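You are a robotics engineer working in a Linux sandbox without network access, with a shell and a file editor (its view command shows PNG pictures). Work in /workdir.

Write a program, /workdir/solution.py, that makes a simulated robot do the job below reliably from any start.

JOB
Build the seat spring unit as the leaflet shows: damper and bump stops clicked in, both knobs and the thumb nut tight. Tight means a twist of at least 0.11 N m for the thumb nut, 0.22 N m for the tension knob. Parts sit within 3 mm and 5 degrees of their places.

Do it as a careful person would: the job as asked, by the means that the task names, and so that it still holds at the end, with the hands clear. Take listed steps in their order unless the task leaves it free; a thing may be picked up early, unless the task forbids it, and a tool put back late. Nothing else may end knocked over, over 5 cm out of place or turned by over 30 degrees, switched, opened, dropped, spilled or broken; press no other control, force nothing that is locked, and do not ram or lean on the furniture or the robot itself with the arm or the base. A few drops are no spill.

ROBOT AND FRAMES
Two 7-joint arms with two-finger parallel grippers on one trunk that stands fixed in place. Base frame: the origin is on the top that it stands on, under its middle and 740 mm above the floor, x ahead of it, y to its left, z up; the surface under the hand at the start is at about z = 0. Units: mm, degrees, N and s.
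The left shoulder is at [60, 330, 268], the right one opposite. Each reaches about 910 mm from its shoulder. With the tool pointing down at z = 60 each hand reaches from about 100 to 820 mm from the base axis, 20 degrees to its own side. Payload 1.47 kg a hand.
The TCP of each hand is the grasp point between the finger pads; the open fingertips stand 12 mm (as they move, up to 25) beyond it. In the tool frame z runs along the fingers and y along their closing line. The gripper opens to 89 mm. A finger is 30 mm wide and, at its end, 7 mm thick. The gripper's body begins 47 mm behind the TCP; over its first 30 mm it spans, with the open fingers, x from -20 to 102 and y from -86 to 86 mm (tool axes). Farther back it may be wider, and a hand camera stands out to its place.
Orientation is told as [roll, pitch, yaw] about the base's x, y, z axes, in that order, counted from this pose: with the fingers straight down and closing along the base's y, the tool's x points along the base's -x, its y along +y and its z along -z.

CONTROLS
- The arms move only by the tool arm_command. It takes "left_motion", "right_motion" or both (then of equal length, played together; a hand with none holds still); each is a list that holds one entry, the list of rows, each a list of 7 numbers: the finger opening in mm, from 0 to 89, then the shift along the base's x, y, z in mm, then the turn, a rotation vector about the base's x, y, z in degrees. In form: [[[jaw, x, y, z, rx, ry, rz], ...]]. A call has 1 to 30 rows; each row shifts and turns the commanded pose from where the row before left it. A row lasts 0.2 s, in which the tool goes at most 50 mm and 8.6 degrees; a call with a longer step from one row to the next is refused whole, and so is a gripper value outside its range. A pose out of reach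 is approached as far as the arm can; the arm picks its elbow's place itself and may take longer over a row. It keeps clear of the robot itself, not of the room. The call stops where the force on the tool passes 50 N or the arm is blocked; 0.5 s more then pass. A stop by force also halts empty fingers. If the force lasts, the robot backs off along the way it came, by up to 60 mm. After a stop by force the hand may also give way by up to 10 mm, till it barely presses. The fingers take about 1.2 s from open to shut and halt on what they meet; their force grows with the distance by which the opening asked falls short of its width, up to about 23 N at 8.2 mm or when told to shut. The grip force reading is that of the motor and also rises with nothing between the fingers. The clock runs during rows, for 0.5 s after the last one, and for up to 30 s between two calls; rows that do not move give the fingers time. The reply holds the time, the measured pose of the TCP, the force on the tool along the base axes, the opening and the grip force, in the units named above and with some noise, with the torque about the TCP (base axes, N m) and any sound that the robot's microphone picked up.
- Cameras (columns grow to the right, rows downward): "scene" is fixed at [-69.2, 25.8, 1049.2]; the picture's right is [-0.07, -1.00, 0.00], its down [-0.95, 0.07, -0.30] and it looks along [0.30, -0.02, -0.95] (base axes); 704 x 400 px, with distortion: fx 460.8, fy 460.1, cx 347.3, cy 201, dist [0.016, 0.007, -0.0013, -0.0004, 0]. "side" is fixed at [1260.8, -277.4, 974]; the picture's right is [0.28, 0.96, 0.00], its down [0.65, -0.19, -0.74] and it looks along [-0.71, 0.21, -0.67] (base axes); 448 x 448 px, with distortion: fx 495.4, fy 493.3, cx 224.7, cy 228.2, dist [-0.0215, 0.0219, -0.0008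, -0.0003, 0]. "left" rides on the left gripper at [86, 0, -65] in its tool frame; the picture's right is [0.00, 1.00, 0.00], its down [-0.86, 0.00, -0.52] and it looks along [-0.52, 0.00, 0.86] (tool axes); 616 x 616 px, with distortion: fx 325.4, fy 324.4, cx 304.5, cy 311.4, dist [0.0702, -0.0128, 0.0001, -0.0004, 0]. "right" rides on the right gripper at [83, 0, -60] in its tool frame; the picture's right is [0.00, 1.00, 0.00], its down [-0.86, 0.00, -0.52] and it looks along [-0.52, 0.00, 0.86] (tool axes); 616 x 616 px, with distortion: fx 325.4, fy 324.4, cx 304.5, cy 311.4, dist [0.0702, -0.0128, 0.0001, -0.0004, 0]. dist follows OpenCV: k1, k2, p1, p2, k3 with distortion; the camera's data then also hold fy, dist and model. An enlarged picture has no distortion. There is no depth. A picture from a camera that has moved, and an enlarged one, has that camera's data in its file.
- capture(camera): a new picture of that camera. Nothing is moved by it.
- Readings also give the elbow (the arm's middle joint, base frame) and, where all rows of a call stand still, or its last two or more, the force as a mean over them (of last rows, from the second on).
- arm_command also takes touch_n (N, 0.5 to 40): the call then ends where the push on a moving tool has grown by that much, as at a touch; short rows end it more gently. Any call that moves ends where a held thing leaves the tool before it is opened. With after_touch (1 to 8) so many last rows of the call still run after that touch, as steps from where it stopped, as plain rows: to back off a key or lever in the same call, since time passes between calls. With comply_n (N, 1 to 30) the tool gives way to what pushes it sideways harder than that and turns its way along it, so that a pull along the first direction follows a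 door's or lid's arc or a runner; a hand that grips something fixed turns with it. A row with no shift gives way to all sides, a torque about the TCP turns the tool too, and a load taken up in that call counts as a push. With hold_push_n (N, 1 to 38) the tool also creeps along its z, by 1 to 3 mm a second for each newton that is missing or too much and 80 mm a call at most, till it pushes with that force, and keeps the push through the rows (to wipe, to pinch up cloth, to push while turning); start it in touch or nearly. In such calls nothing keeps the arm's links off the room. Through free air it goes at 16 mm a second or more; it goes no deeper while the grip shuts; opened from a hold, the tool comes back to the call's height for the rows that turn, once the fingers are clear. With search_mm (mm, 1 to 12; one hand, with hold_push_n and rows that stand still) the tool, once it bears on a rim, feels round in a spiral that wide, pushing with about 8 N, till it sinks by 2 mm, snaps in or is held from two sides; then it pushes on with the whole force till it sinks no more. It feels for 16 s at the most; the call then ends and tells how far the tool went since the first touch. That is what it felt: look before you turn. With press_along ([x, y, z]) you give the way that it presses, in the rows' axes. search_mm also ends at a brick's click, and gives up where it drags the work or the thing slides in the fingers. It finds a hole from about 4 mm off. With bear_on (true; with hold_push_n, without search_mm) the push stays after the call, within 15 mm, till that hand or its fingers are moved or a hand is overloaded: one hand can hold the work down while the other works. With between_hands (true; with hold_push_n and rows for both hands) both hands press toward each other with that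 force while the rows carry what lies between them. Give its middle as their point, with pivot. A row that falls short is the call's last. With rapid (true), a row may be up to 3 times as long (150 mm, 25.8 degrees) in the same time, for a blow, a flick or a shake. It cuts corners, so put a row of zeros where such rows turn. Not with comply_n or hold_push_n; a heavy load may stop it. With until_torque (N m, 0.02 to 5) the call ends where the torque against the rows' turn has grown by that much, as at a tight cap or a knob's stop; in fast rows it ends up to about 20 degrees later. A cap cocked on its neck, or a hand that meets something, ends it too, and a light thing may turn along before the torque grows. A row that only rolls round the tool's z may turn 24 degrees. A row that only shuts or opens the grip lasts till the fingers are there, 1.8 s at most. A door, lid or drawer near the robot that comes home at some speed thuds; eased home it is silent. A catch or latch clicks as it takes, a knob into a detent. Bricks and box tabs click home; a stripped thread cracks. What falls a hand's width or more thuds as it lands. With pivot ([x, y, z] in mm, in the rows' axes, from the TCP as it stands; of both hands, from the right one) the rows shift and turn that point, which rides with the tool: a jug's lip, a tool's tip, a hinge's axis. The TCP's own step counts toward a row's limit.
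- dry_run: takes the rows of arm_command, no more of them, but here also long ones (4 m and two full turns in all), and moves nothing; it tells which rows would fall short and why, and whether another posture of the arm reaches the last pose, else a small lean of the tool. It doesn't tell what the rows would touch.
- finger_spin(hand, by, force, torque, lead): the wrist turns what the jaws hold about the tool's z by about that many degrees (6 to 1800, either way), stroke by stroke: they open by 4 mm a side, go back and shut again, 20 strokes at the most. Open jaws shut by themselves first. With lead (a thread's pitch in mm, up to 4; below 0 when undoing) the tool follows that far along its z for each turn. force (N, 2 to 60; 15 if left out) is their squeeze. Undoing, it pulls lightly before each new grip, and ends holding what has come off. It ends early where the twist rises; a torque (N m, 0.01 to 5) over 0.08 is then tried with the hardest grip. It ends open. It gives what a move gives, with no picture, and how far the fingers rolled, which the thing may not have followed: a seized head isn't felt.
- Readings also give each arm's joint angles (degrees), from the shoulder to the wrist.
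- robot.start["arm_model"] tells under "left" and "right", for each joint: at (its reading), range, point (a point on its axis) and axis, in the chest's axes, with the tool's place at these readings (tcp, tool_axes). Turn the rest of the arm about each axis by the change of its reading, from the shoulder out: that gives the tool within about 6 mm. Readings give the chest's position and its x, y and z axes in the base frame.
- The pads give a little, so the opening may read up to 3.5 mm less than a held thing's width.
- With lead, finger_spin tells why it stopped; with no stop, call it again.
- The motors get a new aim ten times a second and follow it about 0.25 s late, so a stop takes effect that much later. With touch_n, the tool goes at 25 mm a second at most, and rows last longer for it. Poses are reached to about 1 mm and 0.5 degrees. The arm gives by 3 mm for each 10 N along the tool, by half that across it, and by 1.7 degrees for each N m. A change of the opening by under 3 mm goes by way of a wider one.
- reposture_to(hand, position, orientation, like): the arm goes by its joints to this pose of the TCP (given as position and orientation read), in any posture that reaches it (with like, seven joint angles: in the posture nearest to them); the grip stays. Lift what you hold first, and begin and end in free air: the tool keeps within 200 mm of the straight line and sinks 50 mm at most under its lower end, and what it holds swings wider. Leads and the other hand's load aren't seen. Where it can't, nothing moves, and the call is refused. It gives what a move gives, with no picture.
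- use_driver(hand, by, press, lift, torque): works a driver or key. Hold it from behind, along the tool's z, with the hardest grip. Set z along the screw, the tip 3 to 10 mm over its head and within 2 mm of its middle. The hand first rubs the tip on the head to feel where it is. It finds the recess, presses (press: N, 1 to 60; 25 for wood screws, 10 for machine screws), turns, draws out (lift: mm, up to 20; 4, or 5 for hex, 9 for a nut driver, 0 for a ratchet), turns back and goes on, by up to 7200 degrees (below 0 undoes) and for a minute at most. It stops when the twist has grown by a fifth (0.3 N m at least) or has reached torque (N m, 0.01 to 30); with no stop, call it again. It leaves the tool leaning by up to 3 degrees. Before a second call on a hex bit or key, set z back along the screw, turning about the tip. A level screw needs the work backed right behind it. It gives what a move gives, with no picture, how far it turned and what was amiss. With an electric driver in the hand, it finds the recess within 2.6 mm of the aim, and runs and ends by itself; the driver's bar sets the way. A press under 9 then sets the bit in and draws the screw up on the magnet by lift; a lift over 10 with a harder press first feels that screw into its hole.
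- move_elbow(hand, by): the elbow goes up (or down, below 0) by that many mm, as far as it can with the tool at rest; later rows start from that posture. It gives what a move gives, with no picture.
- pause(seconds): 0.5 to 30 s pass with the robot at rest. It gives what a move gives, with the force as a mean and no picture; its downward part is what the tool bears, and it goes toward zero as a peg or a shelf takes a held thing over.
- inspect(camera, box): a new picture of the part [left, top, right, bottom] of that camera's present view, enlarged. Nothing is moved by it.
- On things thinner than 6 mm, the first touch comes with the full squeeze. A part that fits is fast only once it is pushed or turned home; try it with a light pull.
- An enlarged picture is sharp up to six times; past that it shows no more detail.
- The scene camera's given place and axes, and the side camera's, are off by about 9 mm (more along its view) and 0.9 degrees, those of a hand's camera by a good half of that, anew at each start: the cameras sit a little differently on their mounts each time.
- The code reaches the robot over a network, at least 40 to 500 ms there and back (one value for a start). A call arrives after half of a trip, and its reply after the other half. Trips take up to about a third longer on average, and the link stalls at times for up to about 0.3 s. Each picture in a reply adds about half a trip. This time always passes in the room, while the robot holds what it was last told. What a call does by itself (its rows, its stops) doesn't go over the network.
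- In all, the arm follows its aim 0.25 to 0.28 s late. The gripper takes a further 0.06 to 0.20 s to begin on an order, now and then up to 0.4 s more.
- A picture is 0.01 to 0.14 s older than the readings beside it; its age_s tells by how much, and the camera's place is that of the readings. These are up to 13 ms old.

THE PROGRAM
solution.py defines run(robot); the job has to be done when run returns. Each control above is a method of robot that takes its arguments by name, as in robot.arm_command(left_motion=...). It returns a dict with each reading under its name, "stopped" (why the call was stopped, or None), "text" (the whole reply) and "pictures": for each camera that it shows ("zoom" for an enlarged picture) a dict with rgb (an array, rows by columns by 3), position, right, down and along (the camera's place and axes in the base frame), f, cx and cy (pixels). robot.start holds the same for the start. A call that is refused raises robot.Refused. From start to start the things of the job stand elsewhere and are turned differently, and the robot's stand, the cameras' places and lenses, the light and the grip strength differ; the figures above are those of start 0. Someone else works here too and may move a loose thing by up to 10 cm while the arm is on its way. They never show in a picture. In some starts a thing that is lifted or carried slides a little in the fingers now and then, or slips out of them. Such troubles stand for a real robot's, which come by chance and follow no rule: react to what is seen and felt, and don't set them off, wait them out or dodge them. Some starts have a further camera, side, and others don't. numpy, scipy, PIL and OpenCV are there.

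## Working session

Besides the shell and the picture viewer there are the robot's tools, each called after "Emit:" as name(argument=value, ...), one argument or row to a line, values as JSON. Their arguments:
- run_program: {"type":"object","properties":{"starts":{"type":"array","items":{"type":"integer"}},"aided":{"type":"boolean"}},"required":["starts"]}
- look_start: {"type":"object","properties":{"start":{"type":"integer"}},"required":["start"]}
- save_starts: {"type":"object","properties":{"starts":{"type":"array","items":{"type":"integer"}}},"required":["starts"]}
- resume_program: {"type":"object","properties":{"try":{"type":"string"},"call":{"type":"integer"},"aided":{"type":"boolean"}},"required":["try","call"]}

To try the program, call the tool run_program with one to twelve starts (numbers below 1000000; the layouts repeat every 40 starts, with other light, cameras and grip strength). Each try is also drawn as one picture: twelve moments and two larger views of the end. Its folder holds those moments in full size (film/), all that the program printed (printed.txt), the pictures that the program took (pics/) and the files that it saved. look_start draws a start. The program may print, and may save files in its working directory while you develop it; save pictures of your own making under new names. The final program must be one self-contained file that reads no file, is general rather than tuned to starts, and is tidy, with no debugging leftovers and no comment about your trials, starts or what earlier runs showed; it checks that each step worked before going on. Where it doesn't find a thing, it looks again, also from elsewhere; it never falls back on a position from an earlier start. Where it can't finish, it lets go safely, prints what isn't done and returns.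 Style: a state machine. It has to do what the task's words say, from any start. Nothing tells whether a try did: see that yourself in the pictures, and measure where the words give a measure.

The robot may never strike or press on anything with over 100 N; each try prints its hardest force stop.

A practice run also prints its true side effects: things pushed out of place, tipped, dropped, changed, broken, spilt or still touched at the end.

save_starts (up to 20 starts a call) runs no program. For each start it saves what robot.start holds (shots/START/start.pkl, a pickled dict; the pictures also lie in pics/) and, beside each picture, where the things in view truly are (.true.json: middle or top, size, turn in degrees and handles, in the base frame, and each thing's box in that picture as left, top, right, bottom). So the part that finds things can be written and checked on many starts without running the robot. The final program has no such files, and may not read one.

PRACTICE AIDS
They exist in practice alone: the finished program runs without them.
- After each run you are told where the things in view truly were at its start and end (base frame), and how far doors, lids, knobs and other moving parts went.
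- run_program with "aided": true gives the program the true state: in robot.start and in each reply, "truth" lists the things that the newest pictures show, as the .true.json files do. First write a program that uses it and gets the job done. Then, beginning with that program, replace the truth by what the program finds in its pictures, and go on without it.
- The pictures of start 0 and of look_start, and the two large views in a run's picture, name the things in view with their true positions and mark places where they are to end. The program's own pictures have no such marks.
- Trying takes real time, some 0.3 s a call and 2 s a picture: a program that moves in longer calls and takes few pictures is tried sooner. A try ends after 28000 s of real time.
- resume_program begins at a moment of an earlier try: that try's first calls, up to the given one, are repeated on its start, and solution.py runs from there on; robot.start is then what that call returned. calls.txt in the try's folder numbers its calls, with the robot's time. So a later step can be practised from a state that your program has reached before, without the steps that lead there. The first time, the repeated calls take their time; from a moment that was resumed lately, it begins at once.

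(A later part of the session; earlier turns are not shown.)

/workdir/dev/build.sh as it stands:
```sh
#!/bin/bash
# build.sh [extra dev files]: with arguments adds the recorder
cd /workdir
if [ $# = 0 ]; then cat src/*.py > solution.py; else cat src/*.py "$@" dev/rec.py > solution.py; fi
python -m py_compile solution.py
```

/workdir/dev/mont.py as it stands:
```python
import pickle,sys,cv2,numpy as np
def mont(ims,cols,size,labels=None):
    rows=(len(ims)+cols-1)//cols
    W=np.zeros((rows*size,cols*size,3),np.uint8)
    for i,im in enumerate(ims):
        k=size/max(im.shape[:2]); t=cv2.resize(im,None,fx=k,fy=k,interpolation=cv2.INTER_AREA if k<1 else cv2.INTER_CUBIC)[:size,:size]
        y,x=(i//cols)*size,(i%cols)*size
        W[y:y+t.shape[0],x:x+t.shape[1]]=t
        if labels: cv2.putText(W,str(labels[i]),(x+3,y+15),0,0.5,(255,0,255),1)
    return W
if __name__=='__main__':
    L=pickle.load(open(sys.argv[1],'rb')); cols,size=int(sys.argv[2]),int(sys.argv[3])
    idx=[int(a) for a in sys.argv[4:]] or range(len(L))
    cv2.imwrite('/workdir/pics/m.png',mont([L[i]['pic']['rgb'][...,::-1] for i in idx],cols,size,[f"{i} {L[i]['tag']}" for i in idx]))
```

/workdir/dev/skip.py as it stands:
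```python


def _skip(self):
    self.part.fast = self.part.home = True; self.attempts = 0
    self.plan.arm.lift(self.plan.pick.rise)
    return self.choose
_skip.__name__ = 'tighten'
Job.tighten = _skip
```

```bash
cd /workdir; cat src/g_plan.py; cat dev/d.sh; cat dev/rec.py; cat dev/load.py
```

```text
# ---------------------------------------------------------------- planning how to hold a part

GAP = 12  # how much wider than a part the fingers stand while they pass it
DROPS = {CUP: (0, 12, 24, 30, 36, 42, 48), SPRING: (0, 10, 20)}  # how far above its place a part may be let slide down its post


@dataclass
class Pinch:
    """A way to hold a part: the part's pose in the tool's frame, the opening, and how poor a hold it is."""
    hold: np.ndarray
    width: float
    cost: float
    roll: float = 0.0  # how far the closing fingers tip the part over, for a hand that cannot stand level

    @property
    def before(self):
        """The part's pose in the tool's frame before the fingers close."""
        return pose(turn=self.roll * self.hold[:3, 0]) @ self.hold


@dataclass
class Station:
    """Where the hand takes or leaves a part, how high above that it hovers first, and in which posture."""
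    tool: np.ndarray
    rise: float
    joints: np.ndarray
    drop: float
    cost: float


@dataclass
class Plan:
    arm: Arm
    pinch: Pinch
    pick: Station
    place: Station
    seat: float  # None where the part is only set down elsewhere on the table

    @property
    def cost(self):
        return self.pinch.cost + self.pick.cost + self.place.cost + 0.3 * self.arm.parked


def only_pads_touch(kind, pinch):
    part = [Thing(kind.name, kind.shape, pinch.hold)]
    return all(clearance(part, spheres[None, :, :3], spheres[:, 3])[0] > least for spheres, least in (
        (finger_spheres(pinch.width + GAP), 0.8), (finger_spheres(pinch.width + 3), 0.8), (hand_spheres(pinch.width), 2.5)))


def round_pinches(band, lean, floor):
    """Holds on a round band with the hand leaning so far about the closing line; the fingers end above the floor."""
    low, high, width = band
    tip, found = finger_tip(width), []
    for depth, aside in itertools.product((2, 4, 6, 8, 10, 13, 16), (0, 6, -6, 11, -11) if lean else (0,)):
        middle = high - 2 if abs(lean) < 40 else low + 2 if abs(lean) > 140 else (low + high) / 2
        tool = pose(middle * Z, (180 + lean) * Y) @ pose([aside, 0, depth - tip])
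        line = apply(inverse(tool), np.arange(low + 0.25, high, 0.5)[:, None] * Z)
        line = line[(abs(line[:, 0]) < 14) & (line[:, 2] < tip - 1.5)]
        if len(line) >= 10 and (abs(lean) > 40 or apply(tool, tip * Z)[2] > floor):
            bite = tip - line[:, 2].min()
            cost = min(abs(lean), 60) / 12 + max(14 - len(line) / 2, 0) / 5 + max(8 - bite, 0) / 4 + abs(aside) / 16
            found.append(Pinch(inverse(tool), width, cost))
    return found


def bracket_pinches():
    """Holds across the bracket with the hand leaning along it, and holds on a boss with the hand leaning across it."""
    found = []
    for along, lean, bite in itertools.product((0, 8, -8, 16, -16, 24, -24), (0, 5, -5, 10, -10), (8, 4.9)):
        depth = bite - 2.5 - 15 * np.sin(np.radians(abs(lean)))
        tool = pose([along, 0, 2.5], (180 + lean) * Y) @ pose((depth - finger_tip(48)) * Z)
        found.append(Pinch(inverse(tool), 48, abs(along) / 8 + abs(lean) / 4 + (8 - bite) / 4))
    for lean, turn in itertools.product((0, 8, -8, 16, -16, 24, -24, 30, -30, 38, -38, 45, -45), (90, 65, 115)):
        for pinch in round_pinches((5, 24, 17.6), lean, 5):
            for boss in (STOP_X, -STOP_X):
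                hold = pinch.hold @ inverse(pose(boss * X, turn * Z))
                found.append(Pinch(hold, pinch.width, 3.5 + 1.5 * pinch.cost + abs(turn - 90) / 15))
    return found


@functools.cache
def families(kind):
    """The holds on this kind of part, best first, in groups that have the hand turned in the same way."""
    leans = [0] + [sense * lean for lean in (4, 8, 16, 24, 30, 38, 45, 52, 60, 70, 90, 120, 135, 150) for sense in (1, -1)]
    floor = kind.band[0] - 3 * (kind in THREADS)
    found = bracket_pinches() if kind is BRACKET else [p for lean in leans for p in round_pinches(kind.band, lean, floor)]
    if kind is SPRING:
        found += [Pinch(pinch.hold @ pose(turn=twist * Z), pinch.width, pinch.cost + 12, roll)
                  for pinch in found if pinch.cost < 3.5 for roll in (15, -15) for twist in (0, 5, -5)]
    groups = {}
    for pinch in sorted(found, key=lambda pinch: pinch.cost):
        group = groups.setdefault((pinch.width, pinch.roll, *np.round(pinch.hold[:3, :3], 2).flat), [])
        if all(np.linalg.norm(pinch.hold - other.hold) > 2.9 for other in group) and only_pads_touch(kind, pinch):
            group.append(pinch)
    return [group for group in groups.values() if group]


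def promising(arms, kind, *targets):
    """Gives (least cost, hold, arm), cheapest first, for holds with which an arm gets to one pose of each target."""
    queue = [(group[0].cost, n, group, arm) for n, (group, arm) in enumerate(itertools.product(families(kind), arms))]
    heapq.heapify(queue)
    serial = itertools.count(len(queue))
    while queue:
        cost, _, entry, arm = heapq.heappop(queue)
        if isinstance(entry, Pinch):
            yield cost, entry, arm
            continue
        extra = 0.3 * arm.parked
        for places in targets:
            tools = upright_tools(places, entry[0]) if extra < np.inf else ()
            extra += arm.ease(pose(20 * Z) @ tools) if len(tools) else np.inf
        for pinch in entry if extra < np.inf else ():
            heapq.heappush(queue, (pinch.cost + extra, next(serial), pinch, arm))


def upright_tools(places, pinch):
    """Those tool poses for the part at the places in which the fingers close level and do not point up."""
    tools = places @ inverse(pinch.hold)
    return tools[(abs(tools[:, 2, 1]) < 0.27) & (tools[:, 2, 2] < 0.05)]


def spins(kind, place, free):
    """The part's pose turned about its own axis in all the ways that look the same to the fingers."""
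    step = 180 if kind is BRACKET else 60 if kind is KNOB and not free else 15
    if step == 15 and np.linalg.norm(place[2, :2]) > 0.1:
        place = place @ pose(turn=bearing(place[2]) * Z)
    ends = [place] + [place @ pose(kind.shape.high[2] * Z, 180 * Y)] * (kind in (SPRING, BUFFER) and not free)
    return np.array([end @ pose(turn=angle * Z) for end in ends for angle in range(0, 360, step)])


def station(arm, part, pinch, places, rise, drops=(0,), beside=()):
    """The best tool pose that has the part at one of the places and can be reached from straight above, or None.

    The hand hovers higher by the rise. It may come close to the things beside the place.
    """
    tools, opening, best = upright_tools(places, pinch), pinch.width + GAP, None
    hand, highest = arm.hand(opening), pose(drops[-1] * Z) @ tools
    tools = tools[(np.minimum(arm.lowest(highest, opening), arm.lowest(highest, pinch.width)) > 0)]
    if len(tools):
        things = [thing for thing in arm.things if thing is not part]
        tools = tools[clearance(things, placed(pose(drops[-1] * Z) @ tools, hand), hand[:, 3], 1) > 0.8]
    if not len(tools):
        return None
    joints, fine = arm.chain.solve(pose(rise * Z) @ tools)
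    tools, joints = tools[fine], joints[fine]
    if not len(tools):
        return None
    lifts = np.unique(np.r_[drops, rise * np.array([0, 0.1, 0.22, 0.36, 0.55, 0.75, 1])])
    ladder = np.concatenate([pose(lift * Z) @ tools for lift in lifts])
    postures, fine = arm.chain.solve(ladder, np.tile(joints, (len(lifts), 1)))
    far, near = (np.where(fine, arm.room(postures, opening, skip), -1).reshape(len(lifts), -1)
                 for skip in ((part, *beside), (part,)))
    strain = arm.strain(postures).reshape(len(lifts), -1).max(0)
    for drop in drops:
        free, touching = far[lifts >= drop].min(0), near[lifts >= drop].min(0) < (3 if drop else 0.8)
        cost = np.where(touching | (free < 1.5), np.inf, strain + 12 / np.maximum(free, 1) + drop / 30)
        cost += np.maximum(8 - near[lifts >= drop + 12].min(0, initial=8), 0) / 4
        k = cost.argmin()
        if cost[k] < (best.cost if best else np.inf):
            best = Station(tools[k], rise, joints[k], drop, cost[k])
    return best


def assembly(things):
    return [thing for thing in things if thing.shape is BASE or thing.seat is not None]


def pick_station(arm, part, pinch, places=None):
    places = (spins(part.kind, part.pose, False) if places is None else places) @ inverse(pinch.before) @ pinch.hold
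    if part.seat is not None:
        rise = 25 if part.kind in THREADS else max(POST_TOP + 12 - part.pose[2, 3], 45)
        return station(arm, part, pinch, places, rise, beside=assembly(arm.things))
    beside = [thing for thing in arm.things if thing.shape is {DAMPER: RACK, BRACKET: REST}.get(part.kind)]
    rise = 35 if pinch.roll else max(100 - apply(part.pose, part.shape.corners)[:, 2].max(), 80)
    return station(arm, part, pinch, places, rise, beside=beside)


def on_seat(kind, base, seat):
    return spins(kind, base.pose @ pose([seat, 0, kind.height]), True)


def seat_station(arm, part, pinch, base, seat):
    kind = part.kind
    return station(arm, part, pinch, on_seat(kind, base, seat), POST_TOP + 12 - kind.height, DROPS.get(kind, (0,)),
                   assembly(arm.things))


def cheaper(*plans):
    return min((plan for plan in plans if plan), key=lambda plan: plan.cost, default=None)


def plan_mounting(arms, part, base, seats, limit):
    """The best way to take the part straight to one of the seats, if it may cost less than the limit; or None."""
    kind, best = part.kind, None
    targets = spins(kind, part.pose, False), np.concatenate([on_seat(kind, base, seat) for seat in seats])
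    for least, pinch, arm in promising(arms, kind, *targets):
        if least + 1 >= (min(best.cost, limit) if best else limit):
            break
        pick = pick_station(arm, part, pinch)
        for seat in seats if pick else ():
            place = seat_station(arm, part, pinch, base, seat)
            best = cheaper(best, place and Plan(arm, pinch, pick, place, seat))
    return best


def plan_regrip(arms, part):
    """The best way to take hold again of a part that is on its post or in its hole, or None."""
    best = None
    for least, pinch, arm in promising(arms, part.kind, spins(part.kind, part.pose, False)):
        if best and least + 1 >= best.cost:
            break
        slant = angle_between(pinch.hold[:3, 2], -Z) * (part.kind in THREADS)
        pick = slant < 5 and pick_station(arm, part, pinch)
        if pick:
            pick.cost += slant / 2
            best = cheaper(best, Plan(arm, pinch, pick, pick, part.seat))
    return best


@functools.lru_cache(1)
def free_spots(layout):
    """Places on the table between the things of the layout, with how far each is from the nearest of them."""
    things = [thing for thing, _ in layout]
    loose = [thing for thing in things if thing.kind or thing.shape in (BASE, RACK, REST)]
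    inside = cv2.convexHull(np.float32([thing.middle[:2] for thing in loose]))[:, 0].astype(float)
    points = GRID[::10, ::10].reshape(-1, 2)
    points = np.c_[points, np.full(len(points), 10)][polygon_distance(inside, points) < 0]
    gaps = np.min([clearance(things, points[:, None] + height * Z, np.zeros(1), 90) for height in (0, 80, 160)], 0)
    return points[gaps > 40], gaps[gaps > 40]


def table_station(arm, part, pinch, takers):
    """The best way to set the part down on the table where one of the takers gets at it well, or None."""
    kind, others, best = part.kind, [thing for thing in arm.things if thing is not part], None
    spots, gaps = free_spots(tuple((thing, thing.pose.tobytes()) for thing in others))

    def awkward(arm):
        return np.maximum(abs(np.linalg.norm((spots - arm.chain.shoulder)[:, :2], axis=1) - 450) - 130, 0) / 30

    costs = np.min([awkward(taker) for taker in takers], 0) + awkward(arm) / 3 + (90 - gaps) / 20
    costs += np.linalg.norm(spots - part.middle, axis=1) / 500
    ways = [(0, 3.0 * (kind is STOP))] + [(90, 8.0)] * (part.tilt > 60 and kind is not BRACKET)
    for k, (tilt, extra) in itertools.product(np.argsort(costs)[:12 if kind is BRACKET else 3], ways):
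        if best and costs[k] + extra + 1 > best.cost:
            continue
        headings = range(0, 360, 30) if tilt else range(0, 180, 15) if kind is BRACKET else (0,)
        places = np.array([resting(kind, spots[k], tilt, heading) for heading in headings])
        places = places[clearance(others, placed(places, kind.shape.spheres), np.ones(1)) > 15]
        place = len(places) and station(arm, part, pinch, np.concatenate([spins(kind, p, True) for p in places]), 100)
        if place:
            place.cost += costs[k] + extra
            best = cheaper(best, place)
    return best


def plan_relay(arms, part, base, seats):
    """The best way to set the part down where, and how, it can be taken for mounting; or None."""
    plain, best = families(part.kind)[0][0], None
    takers = [arm for arm in arms if any(seat_station(arm, part, plain, base, seat) for seat in seats)] or arms
    for least, pinch, arm in promising(arms, part.kind, spins(part.kind, part.pose, False)):
        if best and least + min(best.place.cost, 5) + 1 > best.cost:
            break
        pick = pick_station(arm, part, pinch)
        place = pick and table_station(arm, part, pinch, takers)
        best = cheaper(best, place and Plan(arm, pinch, pick, place, None))
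    return best


def make_plan(arms, part, base, seats):
    """The best way to mount the part or, where that is poor, to get it to a better place first; or None."""
    direct = plan_mounting(arms, part, base, seats, 8)
    if direct and direct.cost < 8:
        return direct
    relay = plan_relay(arms, part, base, seats)
    direct = plan_mounting(arms, part, base, seats, relay.cost + 4 if relay else np.inf)
    return relay if relay and (not direct or relay.cost + 4 < direct.cost) else direct
#!/bin/bash
# d.sh RUN [pattern]: condensed notes
grep -v -E "found|^$" $(ls -d /workdir/runs/$1 | tail -1)/dbg.txt | sed -E 's/stopped in row ([0-9]+) \((left|right) hand\):/STOP/; s/the force on the tool changed by as much as was asked/touch/; s/; the commanded pose.*//; s/ +/ /g; s/\[ /[/g; s/ \]/]/g' | cut -c1-${2:-170}

# ---- development recorder
import pickle as _pk, time as _tm, traceback as _tb
np.set_printoptions(precision=1, suppress=True, linewidth=200)
class _Rec:
    def __init__(s, robot):
        s._r, s.Refused, s.start, s.log = robot, robot.Refused, robot.start, []
        s._add('start', {}, robot.start)
    def _add(s, name, k, r):
        r = dict(r, real=_tm.time(), cpu=_tm.process_time())
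        if 'pictures' in r: r['pictures'] = {c: {a: b for a, b in p.items() if a != 'rgb'} for c, p in r['pictures'].items()}
        s.log.append((name, k, r))
    def __getattr__(s, name):
        def f(**k):
            k0 = _tm.time()
            try: r = getattr(s._r, name)(**k)
            except s.Refused as e:
                s.log.append((name, k, {'refused': str(e)})); raise
            s._add(name, k, r); s.log[-1][2]['took'] = _tm.time() - k0
            if len(s.log) % 40 == 0: _pk.dump(s.log, open('log.pkl', 'wb'))
            return r
        return f
_run = run
def run(robot):
    global REC
    REC = rec = _Rec(robot); t = _tm.time()
    try: _run(rec)
    except Exception as e: note(_tb.format_exc()[-900:]); print('CRASH', repr(e)[:100])
    finally:
        _pk.dump(rec.log, open('log.pkl', 'wb')); print('calls', len(rec.log), 'real', round(_tm.time() - t), 'cpu', round(_tm.process_time()), 'began', _tm.strftime('%H:%M:%S', _tm.gmtime(t)))
import pickle,sys,time,glob,os
for f in sorted(glob.glob('/workdir/src/*.py')): exec(compile(open(f).read(),f,'exec'))
np.set_printoptions(precision=1,suppress=True,linewidth=200)
sys.path.insert(0,'/workdir/dev')
from mont import mont
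TRUTH=pickle.load(open('/workdir/truth_all.pkl','rb'))
class Replay:
    class Refused(Exception): pass
    def __init__(s,d):
        if not os.path.isdir(d): d=sorted(glob.glob(f'/workdir/runs/{d}'))[-1]
        s.d=d; s.log=pickle.load(open(d+'/log.pkl','rb')); s.i=0; s.layout=int(d.split('start')[-1].split('_')[0])%40
        files=sorted(glob.glob(d+'/pics/*.png'),key=lambda f:int(os.path.basename(f).split('_')[0])); s.files={}
        later=[f for f in files if not os.path.basename(f).startswith('000')]
        for i,(n,k,r) in enumerate(s.log):
            if i and 'pictures' in r and r['pictures']: s.files[i]=later.pop(0) if later else None
        s.start=s.log[0][2]
        for c,p in s.start['pictures'].items(): p['rgb']=np.zeros((616,616,3),np.uint8)
    def pic(s,i):
        (c,p),=s.log[i][2]['pictures'].items(); p=dict(p); p['rgb']=cv2.imread(s.files[i])[...,::-1]; return c,p
    def __getattr__(s,name):
        def f(**k):
            s.i+=1; n,kk,r=s.log[s.i]
            assert n==name,(s.i,n,name)
            if 'refused' in r: raise s.Refused(r['refused'])
            if s.i in s.files: c,p=s.pic(s.i); r=dict(r,pictures={c:p})
            return r
        return f
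    def views(s,only=None):
        s.arms={h:Arm(s,h,[]) for h in HANDS}; V=[]
        for i,(n,k,r) in enumerate(s.log):
            if 'left_position' in r:
                for a in s.arms.values(): a.read(r)
            if i in s.files and (only is None or i in only): v=View(s.pic(i)[1],s.arms[k['camera']]); v.i=i; V.append(v)
        return V
    def truth(s):
        T={}
        for n,k,r in s.log:
            for t in r.get('truth',[]): T[(t['name'],tuple(t['centre']))]=t
        return list(T.values())
def show(ims,cols,size,labels=None,name='m'): cv2.imwrite(f'/workdir/pics/{name}.png',mont([np.ascontiguousarray(i[...,::-1]) if i.ndim==3 else cv2.cvtColor(i,cv2.COLOR_GRAY2BGR) for i in ims],cols,size,labels))
def overlay(v,things,crop=False,size=600,gamma=.75):
    im=(255*(v.rgb/255.)**gamma).astype(np.uint8); P=np.vstack([np.zeros((0,2))]+[Outline(v,sh,pl).pixels for sh,pl in things]); lo=np.zeros(2,int)
    if crop and len(P): lo=np.maximum(P.min(0)-15,0).astype(int); hi=np.minimum(P.max(0)+15,v.size).astype(int); im=im[lo[1]:hi[1],lo[0]:hi[0]]
    k=size/max(im.shape[:2]); im=cv2.resize(im,None,fx=k,fy=k,interpolation=cv2.INTER_CUBIC)
    for p in (P-lo+.5)*k-.5: cv2.circle(im,(int(p[0]*16),int(p[1]*16)),10,(255,0,255),-1,cv2.LINE_AA,4)
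    return im
def note(*a): pass
def restore(run,call,state=None):
    """Job as it was at the last snapshot at or before this call; J.view(i) gives the view of call i."""
    R=Replay(run); S=[s for s in pickle.load(open(R.d+'/snap.pkl','rb')) if s['call']<=call and state in(None,s['state'])][-1]; J=Job(R)
    K={k.name:k for k in LEAFLET_ORDER}; SH=dict(base=BASE,leaflet=LEAFLET,rack=RACK,rest=REST); del J.things[4:]
    for n,p,seat,home,sure,fast in S['things'][4:]: J.things.append(Thing(n,K[n].shape if n in K else SH[n],p,K.get(n),seat,fast,home,sure))
    J.base=[t for t in J.things if t.name=='base'][0]; J.part=None if S['part'] is None else J.things[S['part']]; J.goal=S['goal']; J.R=R; J.S=S
    def at(i):
        r=[r for _,_,r in R.log[:i+1] if 'left_position' in r][-1]
        for a in J.arms: a.read(r); a.aim=a.pose; a.keep_out=a.outline()
    def view(i): at(i); return View(R.pic(i)[1],J.arms[HANDS.index(R.log[i][1]['camera'])])
    for a,(m,w,h,j,p,l) in zip(J.arms,S['arms']): a.mount,a.white,a.hold,a.jaw,a.parked=m,w,h,j,p
    J.view=view; J.views=[view(i) for i in S['views']]; at(S['call']); return J
```

```bash
cd /workdir; dev/build.sh dev/dbg.py dev/skip.py
```

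```text
(no output)
```

Emit:
run_program(
  starts=[8,24,13,0],
  aided=true,
)

```text
start 8: the program ran to its end; ended at 1019 s after 466 calls; force stops 4, the hardest at 50 N; side effects: none; picture: runs/013_start8/film.png
truly, at the start (base frame, mm): spring unit base middle [380.0, 50.0, 64.0], turned -90.0 degrees; seat bracket middle [165.0, -113.0, 12.0], turned 89.0 degrees; rubber buffer middle [672.0, -219.0, 6.0], turned 84.0 degrees; spring cup middle [382.0, 453.0, 10.0], turned 55.0 degrees; coil spring middle [332.0, 261.0, 36.0], turned 90.0 degrees; guide bush middle [416.0, -149.0, 14.0], turned 84.0 degrees; spring cup middle [432.0, 340.0, 10.0], turned 63.0 degrees; coil spring middle [151.0, 99.0, 36.0], turned 152.0 degrees; guide bush middle [240.0, -140.0, 14.0], turned -21.0 degrees; damper middle [452.0, -326.0, 55.0], turned -89.0 degrees; thumb nut middle [306.0, -160.0, 9.0], turned -18.0 degrees; bump stop middle [556.0, -176.0, 24.0], turned -50.0 degrees; tension knob middle [250.0, -237.0, 12.0], turned 59.0 degrees; bump stop middle [522.0, -422.0, 24.0], turned 88.0 degrees; tension knob middle [236.0, -370.0, 12.0], turned -155.0 degrees; bracket rest middle [250.0, 50.0, 6.0], turned -90.0 degrees
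truly, at the end (base frame, mm): spring unit base middle [376.0, 50.0, 64.0], turned -92.0 degrees; seat bracket middle [376.0, 51.0, 101.0], turned -91.0 degrees; rubber buffer middle [376.0, 50.0, 100.0], turned 137.0 degrees; spring cup middle [373.0, -49.0, 22.0], turned 62.0 degrees; coil spring middle [380.0, 149.0, 53.0], turned -170.0 degrees; guide bush middle [379.0, 150.0, 94.0], turned 101.0 degrees; spring cup middle [379.0, 150.0, 22.0], turned 84.0 degrees; coil spring middle [374.0, -49.0, 53.0], turned 76.0 degrees; guide bush middle [373.0, -50.0, 94.0], turned 58.0 degrees; damper middle [376.0, 50.0, 67.0], turned -46.0 degrees; thumb nut middle [376.0, 50.0, 122.0], turned -92.0 degrees; bump stop middle [377.0, 98.0, 27.0], turned -21.0 degrees; tension knob middle [379.0, 150.0, 128.0], turned 58.0 degrees; bump stop middle [374.0, 2.0, 27.0], turned 104.0 degrees; tension knob middle [373.0, -50.0, 128.0], turned 114.0 degrees
carry: the part slipped out of the fingers
insert: the bump stop does not go in
insert: the bump stop does not go in
line_up: the bump stop met something
line_up: the bump stop met something
line_up: the bump stop met something
insert: the bump stop does not go in
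insert: the bump stop does not go in
line_up: the bump stop met something
calls 467 real 1475 cpu 136 began 06:44:55

start 24: the program ran to its end; ended at 755 s after 363 calls; force stops 0; side effects: none; picture: runs/013_start24/film.png
truly, at the start (base frame, mm): spring unit base middle [380.0, 50.0, 64.0], turned -90.0 degrees; seat bracket middle [229.0, 305.0, 12.0], turned 78.0 degrees; rubber buffer middle [416.0, -398.0, 6.0], turned -13.0 degrees; spring cup middle [171.0, 122.0, 10.0], turned 145.0 degrees; coil spring middle [443.0, 395.0, 36.0], turned -76.0 degrees; guide bush middle [133.0, -64.0, 14.0], turned -48.0 degrees; spring cup middle [378.0, 275.0, 10.0], turned 102.0 degrees; coil spring middle [449.0, 493.0, 36.0], turned -103.0 degrees; guide bush middle [273.0, -191.0, 14.0], turned -40.0 degrees; damper middle [446.0, -305.0, 55.0], turned -90.0 degrees; thumb nut middle [338.0, -125.0, 9.0], turned -154.0 degrees; bump stop middle [254.0, -62.0, 24.0], turned -51.0 degrees; tension knob middle [158.0, -162.0, 12.0], turned -59.0 degrees; bump stop middle [557.0, -266.0, 24.0], turned 28.0 degrees; tension knob middle [257.0, -297.0, 12.0], turned -31.0 degrees; parts rack middle [420.0, -250.0, 9.0], turned -90.0 degrees
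truly, at the end (base frame, mm): spring unit base middle [380.0, 50.0, 64.0], turned -90.0 degrees; seat bracket middle [381.0, 50.0, 101.0], turned 90.0 degrees; rubber buffer middle [416.0, -398.0, 6.0], turned -13.0 degrees; spring cup middle [381.0, -50.0, 22.0], turned 51.0 degrees; coil spring middle [381.0, 148.0, 53.0], turned -45.0 degrees; guide bush middle [380.0, -50.0, 94.0], turned -55.0 degrees; spring cup middle [380.0, 149.0, 22.0], turned -145.0 degrees; coil spring middle [382.0, -51.0, 53.0], turned -88.0 degrees; guide bush middle [380.0, 150.0, 94.0], turned 51.0 degrees; damper middle [380.0, 50.0, 67.0], turned -45.0 degrees; thumb nut middle [338.0, -125.0, 9.0], turned -154.0 degrees; bump stop middle [380.0, 98.0, 27.0], turned 70.0 degrees; tension knob middle [333.0, -246.0, 12.0], turned -47.0 degrees; bump stop middle [380.0, 2.0, 27.0], turned 88.0 degrees; tension knob middle [380.0, 150.0, 128.0], turned 180.0 degrees
pick: the part slipped out of the fingers
carry: the part slipped out of the fingers
no way to take the tension knob
no way to take the tension knob
not done: 1 x tension knob
not done: 1 x rubber buffer
not done: 1 x thumb nut
calls 364 real 1008 cpu 174 began 06:44:54

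start 13: the program ran to its end; ended at 689 s after 378 calls; force stops 1, the hardest at 51 N; side effects: none; picture: runs/013_start13/film.png
truly, at the start (base frame, mm): spring unit base middle [406.0, 76.0, 64.0], turned -81.0 degrees; seat bracket middle [155.0, 29.0, 12.0], turned -102.0 degrees; rubber buffer middle [445.0, -402.0, 6.0], turned -171.0 degrees; spring cup middle [425.0, 319.0, 10.0], turned 123.0 degrees; coil spring middle [519.0, 291.0, 36.0], turned 105.0 degrees; guide bush middle [151.0, -177.0, 14.0], turned -31.0 degrees; spring cup middle [475.0, 403.0, 10.0], turned 18.0 degrees; coil spring middle [169.0, 243.0, 36.0], turned -8.0 degrees; guide bush middle [293.0, -365.0, 14.0], turned -69.0 degrees; damper middle [439.0, -234.0, 55.0], turned -72.0 degrees; thumb nut middle [404.0, -339.0, 9.0], turned 179.0 degrees; bump stop middle [207.0, -328.0, 24.0], turned 160.0 degrees; tension knob middle [578.0, -342.0, 12.0], turned -92.0 degrees; bump stop middle [298.0, -17.0, 24.0], turned 112.0 degrees; tension knob middle [239.0, -161.0, 12.0], turned -146.0 degrees; parts rack middle [397.0, -190.0, 9.0], turned -72.0 degrees
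truly, at the end (base frame, mm): spring unit base middle [406.0, 76.0, 64.0], turned -81.0 degrees; seat bracket middle [155.0, 29.0, 12.0], turned -102.0 degrees; rubber buffer middle [445.0, -402.0, 6.0], turned -171.0 degrees; spring cup middle [425.0, 319.0, 10.0], turned 123.0 degrees; coil spring middle [519.0, 291.0, 36.0], turned 105.0 degrees; guide bush middle [151.0, -177.0, 14.0], turned -31.0 degrees; spring cup middle [475.0, 403.0, 10.0], turned 18.0 degrees; coil spring middle [169.0, 243.0, 36.0], turned -8.0 degrees; guide bush middle [293.0, -365.0, 14.0], turned -69.0 degrees; damper middle [406.0, 76.0, 67.0], turned -49.0 degrees; thumb nut middle [404.0, -339.0, 9.0], turned 179.0 degrees; bump stop middle [207.0, -327.0, 24.0], turned 165.0 degrees; tension knob middle [578.0, -342.0, 12.0], turned -92.0 degrees; bump stop middle [399.0, 124.0, 27.0], turned -120.0 degrees; tension knob middle [239.0, -161.0, 12.0], turned -146.0 degrees
click: the bump stop has not clicked in
click: the bump stop has not clicked in
click: the bump stop has not clicked in
click: the bump stop has not clicked in
click: the bump stop has not clicked in
click: the bump stop has not clicked in
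click: the bump stop has not clicked in
click: the bump stop has not clicked in
click: the bump stop has not clicked in
click: the bump stop has not clicked in
click: the bump stop has not clicked in
click: the bump stop has not clicked in
click: the bump stop has not clicked in
click: the bump stop has not clicked in
click: the bump stop has not clicked in
click: the bump stop has not clicked in
click: the bump stop has not clicked in
click: the bump stop has not clicked in
click: the bump stop has not clicked in
click: the bump stop has not clicked in
click: the bump stop has not clicked in
click: the bump stop has not clicked in
click: the bump stop has not clicked in
not done: 1 x bump stop
not done: 2 x spring cup
not done: 2 x spring
not done: 1 x bracket
not done: 2 x guide bush
not done: 2 x tension knob
not done: 1 x rubber buffer
not done: 1 x thumb nut
calls 379 real 971 cpu 107 began 06:44:56

start 0: the program ran to its end; ended at 673 s after 346 calls; force stops 0; side effects: none; picture: runs/013_start0/film.png
truly, at the start (base frame, mm): spring unit base middle [302.0, 52.0, 64.0], turned 90.0 degrees; seat bracket middle [134.0, -19.0, 22.0], turned 83.0 degrees; rubber buffer middle [505.0, -249.0, 6.0], turned 134.0 degrees; spring cup middle [200.0, 239.0, 10.0], turned 157.0 degrees; coil spring middle [428.0, 201.0, 36.0], turned 98.0 degrees; guide bush middle [268.0, -121.0, 14.0], turned 3.0 degrees; spring cup middle [489.0, 364.0, 10.0], turned 79.0 degrees; coil spring middle [433.0, 13.0, 36.0], turned -11.0 degrees; guide bush middle [239.0, -263.0, 14.0], turned 116.0 degrees; damper middle [396.0, -355.0, 55.0], turned -90.0 degrees; thumb nut middle [584.0, -281.0, 9.0], turned -35.0 degrees; bump stop middle [330.0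, -134.0, 24.0], turned 73.0 degrees; tension knob middle [418.0, -449.0, 12.0], turned -94.0 degrees; bump stop middle [524.0, -290.0, 12.0], turned 25.0 degrees; tension knob middle [269.0, -382.0, 12.0], turned -65.0 degrees; parts rack middle [370.0, -300.0, 9.0], turned -90.0 degrees
truly, at the end (base frame, mm): spring unit base middle [302.0, 52.0, 64.0], turned 90.0 degrees; seat bracket middle [196.0, 48.0, 14.0], turned 82.0 degrees; rubber buffer middle [505.0, -249.0, 6.0], turned 134.0 degrees; spring cup middle [301.0, 152.0, 22.0], turned 112.0 degrees; coil spring middle [302.0, -48.0, 53.0], turned 158.0 degrees; guide bush middle [301.0, 151.0, 45.0], turned 83.0 degrees; spring cup middle [302.0, -48.0, 22.0], turned 109.0 degrees; coil spring middle [302.0, 153.0, 53.0], turned 109.0 degrees; guide bush middle [301.0, 152.0, 73.0], turned 41.0 degrees; damper middle [302.0, 52.0, 67.0], turned -30.0 degrees; thumb nut middle [584.0, -281.0, 9.0], turned -35.0 degrees; bump stop middle [302.0, 100.0, 27.0], turned 58.0 degrees; tension knob middle [418.0, -449.0, 12.0], turned -94.0 degrees; bump stop middle [302.0, 4.0, 27.0], turned 105.0 degrees; tension knob middle [269.0, -382.0, 12.0], turned -65.0 degrees; bracket rest middle [168.0, 11.0, 6.0], turned -97.0 degrees
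line_up: the part slipped out of the fingers
pick: the fingers did not close on the guide bush as they should
CRASH IndexError('boolean index did not match indexed array along axis 0; size of axis is 4 but size of co
calls 347 real 919 cpu 165 began 06:44:56
```

```bash
cd /workdir; dev/d.sh 013_start8 | sed -n 1,140p
```

```text
[15 27s] leaflet (array([624.7, 104.4, 0.]), 2.6702995786038706)
[25 60s] calibrated right 0.89 [380.2 49.9 0.] 89.81
[37 87s] calibrated left 0.71 [380.2 49.9 0.] 90.08
[37 87s] leaflet (array([623.4, 105.7, 0.]), 2.631012514457057)
[55 144s] missing [] 17
[55 144s] plan damper right 0 1.9 lean 0 drop 0
[59 183s] seen [451.9 -326.4 -0.] [-0.2 -1.1 -0.] 0 0.82
[63 191s] gripped 26.0 [0.2 0.3 -0.1]
[67 197s] held [-0.1 -0.1 0.2] [0.2 -0. 0.] 0.93 26.0
[68 197s] base support 0.86
[68 197s] base [-0.3 -0.4 -0.] -0.17
[69 200s] over [0.4 -0.3 18.7] [0. -0.1 0.2]
[70 203s] down [0.8 0.1 1.] [-1.4 -2.8 3.8] False 
[71 204s] down [0.8 0.1 1.] [-1.2 -1.1 3.7] False 
[72 206s] pushed [0.3 -0.4 0.1] [-5.8 -7.5 13.5] False snap
[75 210s] check [0.1 0.2 -0.6] 0.95
[75 210s] plan bump stop right 48 0.8 lean 0 drop 0
[78 216s] seen [555.5 -176.6 -0.] [-0.4 0.1 -0.] 0 0.84
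[83 228s] gripped 23.6 [-0.4 0.4 0.]
[87 232s] held [-0.3 -0. -0.] [0.1 -0.8 0.] 0.82 23.6
[88 232s] base support 0.95
[88 232s] base [-0.1 0.6 0.] -0.51
[90 237s] over [-0. -0.2 14.1] [0.1 -0.1 0.1]
[91 239s] down [-0.1 -1.3 -0.3] [4.1 -0.8 2.5] False snap
[94 244s] check [-0.4 -0.6 -1.] 0.69
[94 244s] plan bump stop right -48 0.8 lean 0 drop 0
[96 248s] seen [521.5 -422.4 -0.] [-0.8 0.5 -0.] 0 0.84
[99 256s] gripped 23.4 [0.1 -0.8 0.2]
[102 261s] TROUBLE carry the part slipped out of the fingers
[106 266s] check [-0.2 -0.2 0.] 0.11
[109 271s] again bump stop [504.2 -175.1 23.5] 0 0.61
[109 271s] missing [] 1
[113 278s] look_over bump stop [506.7 -170. 12.] 90 96 0.64
[113 278s] plan bump stop left -48 10.8 lean 70 drop 0
[120 313s] seen [509.4 -192.6 12.] [0.4 0.8 -0.] 90 0.8
[124 322s] gripped 23.9 [-0.1 -0.8 0.5]
[129 330s] held [-0.2 -1.1 -0.8] [0.2 -0.5 0.7] 0.82 23.9
[130 330s] base support 0.87
[130 330s] base [-0.5 -1. -0.] -0.05
[131 333s] over [1.6 -3.6 18.4] [-0.3 -0.4 -0.]
[132 334s] down [1.6 -3.6 15.7] [-0.3 -0.2 -0.3] True 
[133 336s] down [1.5 -3.7 9.4] [-1. -0.1 0.6] True 
[134 338s] down [1.9 -4. 9.4] [-0.9 0.3 0.8] True 
[135 349s] searched [9.7 -10.2 9.2] [1.4 3.8 6.5] None 
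[136 351s] down [8.6 -12.6 9.2] [1. 0.2 1.3] True 
[136 351s] TROUBLE insert the bump stop does not go in
[139 354s] held [-0.2 0.3 -0.3] [-0.1 -1.6 -0.4] 0.82 23.9
[140 354s] base support 0.87
[140 354s] base [-1.1 -0.5 -0.] -0.28
[143 360s] over [-0.2 -1.8 17.2] [0.1 0.2 -0.1]
[144 362s] down [-0.2 -2. 15.8] [-0.5 1.5 -0.4] True 
[145 364s] down [-0.4 -2.1 9.1] [-1.5 0.5 1.2] True 
[146 365s] down [-0.2 -2.1 9.1] [-0.7 1. 0.9] True 
[147 378s] searched [4.3 -11.3 9.1] [3.7 1.9 5.7] None 
[148 379s] down [2.2 -12.3 9.] [0.3 0.6 2.2] True 
[148 379s] TROUBLE insert the bump stop does not go in
[151 382s] held [0. 0. 0.] [-0. 0. -0.] 0.8 23.9
[152 382s] base support 0.84
[152 382s] base [-2.4 -1.1 -0.] -0.79
[153 386s] TROUBLE line_up the bump stop met something
[156 389s] held [-0. 0. -0.] [-0. -0.1 -0.] 0.79 23.9
[157 389s] base support 0.86
[157 389s] base [-2.3 -0.5 -0.] -0.82
[158 392s] TROUBLE line_up the bump stop met something
[161 395s] held [-0. 0. -0.] [-0. -0. -0.] 0.81 23.9
[162 395s] base support 0.86
[162 395s] base [-3.1 -1.3 0.] -0.89
[163 398s] TROUBLE line_up the bump stop met something
[166 400s] held [-0. -0. -0.] [0. -0.1 0.] 0.8 23.9
[167 400s] base support 0.85
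[167 400s] base [-3.3 -0.5 -0.] -1.01
[170 407s] over [-0.1 -1.7 17.8] [-0.5 0.1 0.3]
[171 408s] down [-0.2 -2. 15.9] [1.1 -0.3 -1.1] True 
[172 410s] down [-0.3 -2.6 8.9] [0.3 0. 0.1] True 
[173 412s] down [-0.3 -2.5 8.9] [-0.7 0.2 1.7] True 
[174 425s] searched [4.7 -11.3 8.7] [1.2 2.8 7.2] None 
[175 426s] down [4.3 -12.4 9.] [0.1 1.3 1.7] True 
[175 426s] TROUBLE insert the bump stop does not go in
[178 430s] held [-0.1 -0. -0.2] [-0. -0.7 -0.] 0.79 23.9
[179 430s] base support 0.77
[179 430s] base [-3.5 -0.6 -0.] -1.22
[182 436s] over [0.4 -0.7 14.9] [-0.2 0.1 0.2]
[183 437s] down [0.1 0. 11.2] [2.9 -3.8 -3.6] True 
[184 439s] down [0. -0.5 9.2] [2.6 -4.9 -1.4] True 
[185 441s] down [0.4 -0.5 8.9] [-0.7 -0.6 0.9] True 
[186 453s] searched [3.9 -9.4 8.7] [3. 1.9 6.2] None 
[187 454s] down [2.2 -11.1 8.8] [0.9 -0.4 1.2] True 
[187 454s] TROUBLE insert the bump stop does not go in
[190 458s] held [-0.1 0.1 -0.3] [-0. -1. -0.1] 0.8 23.9
[191 458s] base support 0.65
[191 458s] base [-2.3 0.3 0.] -0.28
[192 461s] TROUBLE line_up the bump stop met something
[195 464s] held [0. 0. 0.] [-0. 0. -0.] 0.8 23.9
[196 464s] base support 0.69
[196 464s] base [-3.3 -0.2 0.] -0.63
[198 468s] over [0.6 -0.3 13.7] [0. 0. -0.]
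[199 470s] down [-0.3 -0.1 8.8] [-0.8 0.5 2.] True 
[200 472s] down [0. 0.2 8.8] [-0.9 -0.8 0.9] True 
[201 479s] searched [-2.8 1.2 0.] [0.4 0.5 1.5] STOP it sank and bears again, or is held from two sides
[202 480s] down [-2.8 1.2 0.] [1.4 0.3 2.4] False snap
[205 484s] check [-2.8 0.4 -0.8] 0.84
[205 484s] plan spring cup left 100 3.8 lean 0 drop 42
[210 506s] seen [433.1 339.5 0.] [0.9 -0.9 0.] 0 0.96
[214 514s] gripped 29.4 [0.1 -0.3 0.5]
[219 521s] held [-0.1 -0.8 -0.6] [-0.1 -0.3 -0.] 0.95 29.4
[220 521s] base support 0.56
[220 521s] base [0.1 -0. -0.] 0.5
[221 523s] over [0.4 0.1 120.5] [-0.1 -0.1 -0.1]
[222 528s] down [-0.2 1.2 41.6] [2.1 -3.9 1.2] False 
[225 532s] check [0.4 -0. 0.9] 0.96
[225 532s] plan spring cup left -100 3.8 lean 0 drop 42
[228 539s] seen [382. 453.1 0.] [-0.5 -0.4 0.] 0 0.97
[233 549s] gripped 30.3 [0.1 0.4 0.5]
[239 559s] held [-0.1 -0.6 -0.6] [-0.7 -0.6 -0.] 0.94 30.3
[240 559s] base support 0.49
[240 559s] base [-3.8 1.2 0.] -1.72
[243 567s] over [0.6 -0.2 121.8] [-0.1 0.1 0.2]
[244 572s] down [-0.7 -0.9 42.4] [1.1 2.9 0.1] False 
[247 575s] check [0.4 -0.6 1.] 0.91
[247 575s] plan spring right 100 1.1 lean 0 drop 0
[253 590s] seen [331.1 260.7 0.] [-0.3 -0.9 0.] 0 0.97
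[258 600s] gripped 43.6 [0.5 -0.3 -0.4]
[264 612s] held [-0.3 0.1 2.1] [-0. -0.3 0.] 0.89 43.4
[265 612s] base support 0.55
[265 612s] base [0.4 -1.2 -0.] 0.48
[266 614s] over [-0.4 0.2 116.3] [0.1 0.1 -0.1]
[267 620s] down [-0.2 -1.3 0.7] [-0.5 0.4 -2.4] False 
[270 624s] check [0. -0. 1.4] 0.95
[270 624s] plan spring right -100 1.1 lean 0 drop 0
[272 627s] seen [152. 98.3 0.] [-0.3 0.6 0.] 0 0.96
[277 637s] gripped 42.6 [0.7 -0.4 0.1]
[282 644s] held [-0.7 0. -0.] [0. -0.7 0.] 0.94 42.5
[283 644s] base support 0.57
[283 644s] base [0.2 -0.1 0.] 0.84
[284 647s] over [-0.5 0.6 116.8] [-0. -0.2 -0.1]
[285 652s] down [-2.8 0.5 13.9] [0.8 -1.1 -0.5] True 
[286 654s] down [-1.9 -0.3 13.7] [-0.6 0. -2.] True 
[287 660s] searched [-7.4 -0. 0.3] [-1.4 -1.3 -1.7] STOP it sank and bears again, or is held from two sides
[288 662s] down [-7.5 0.4 0.1] [-2.6 -0.4 1.5] False 
[291 666s] check [-1.1 1. -0.8] 0.48
```

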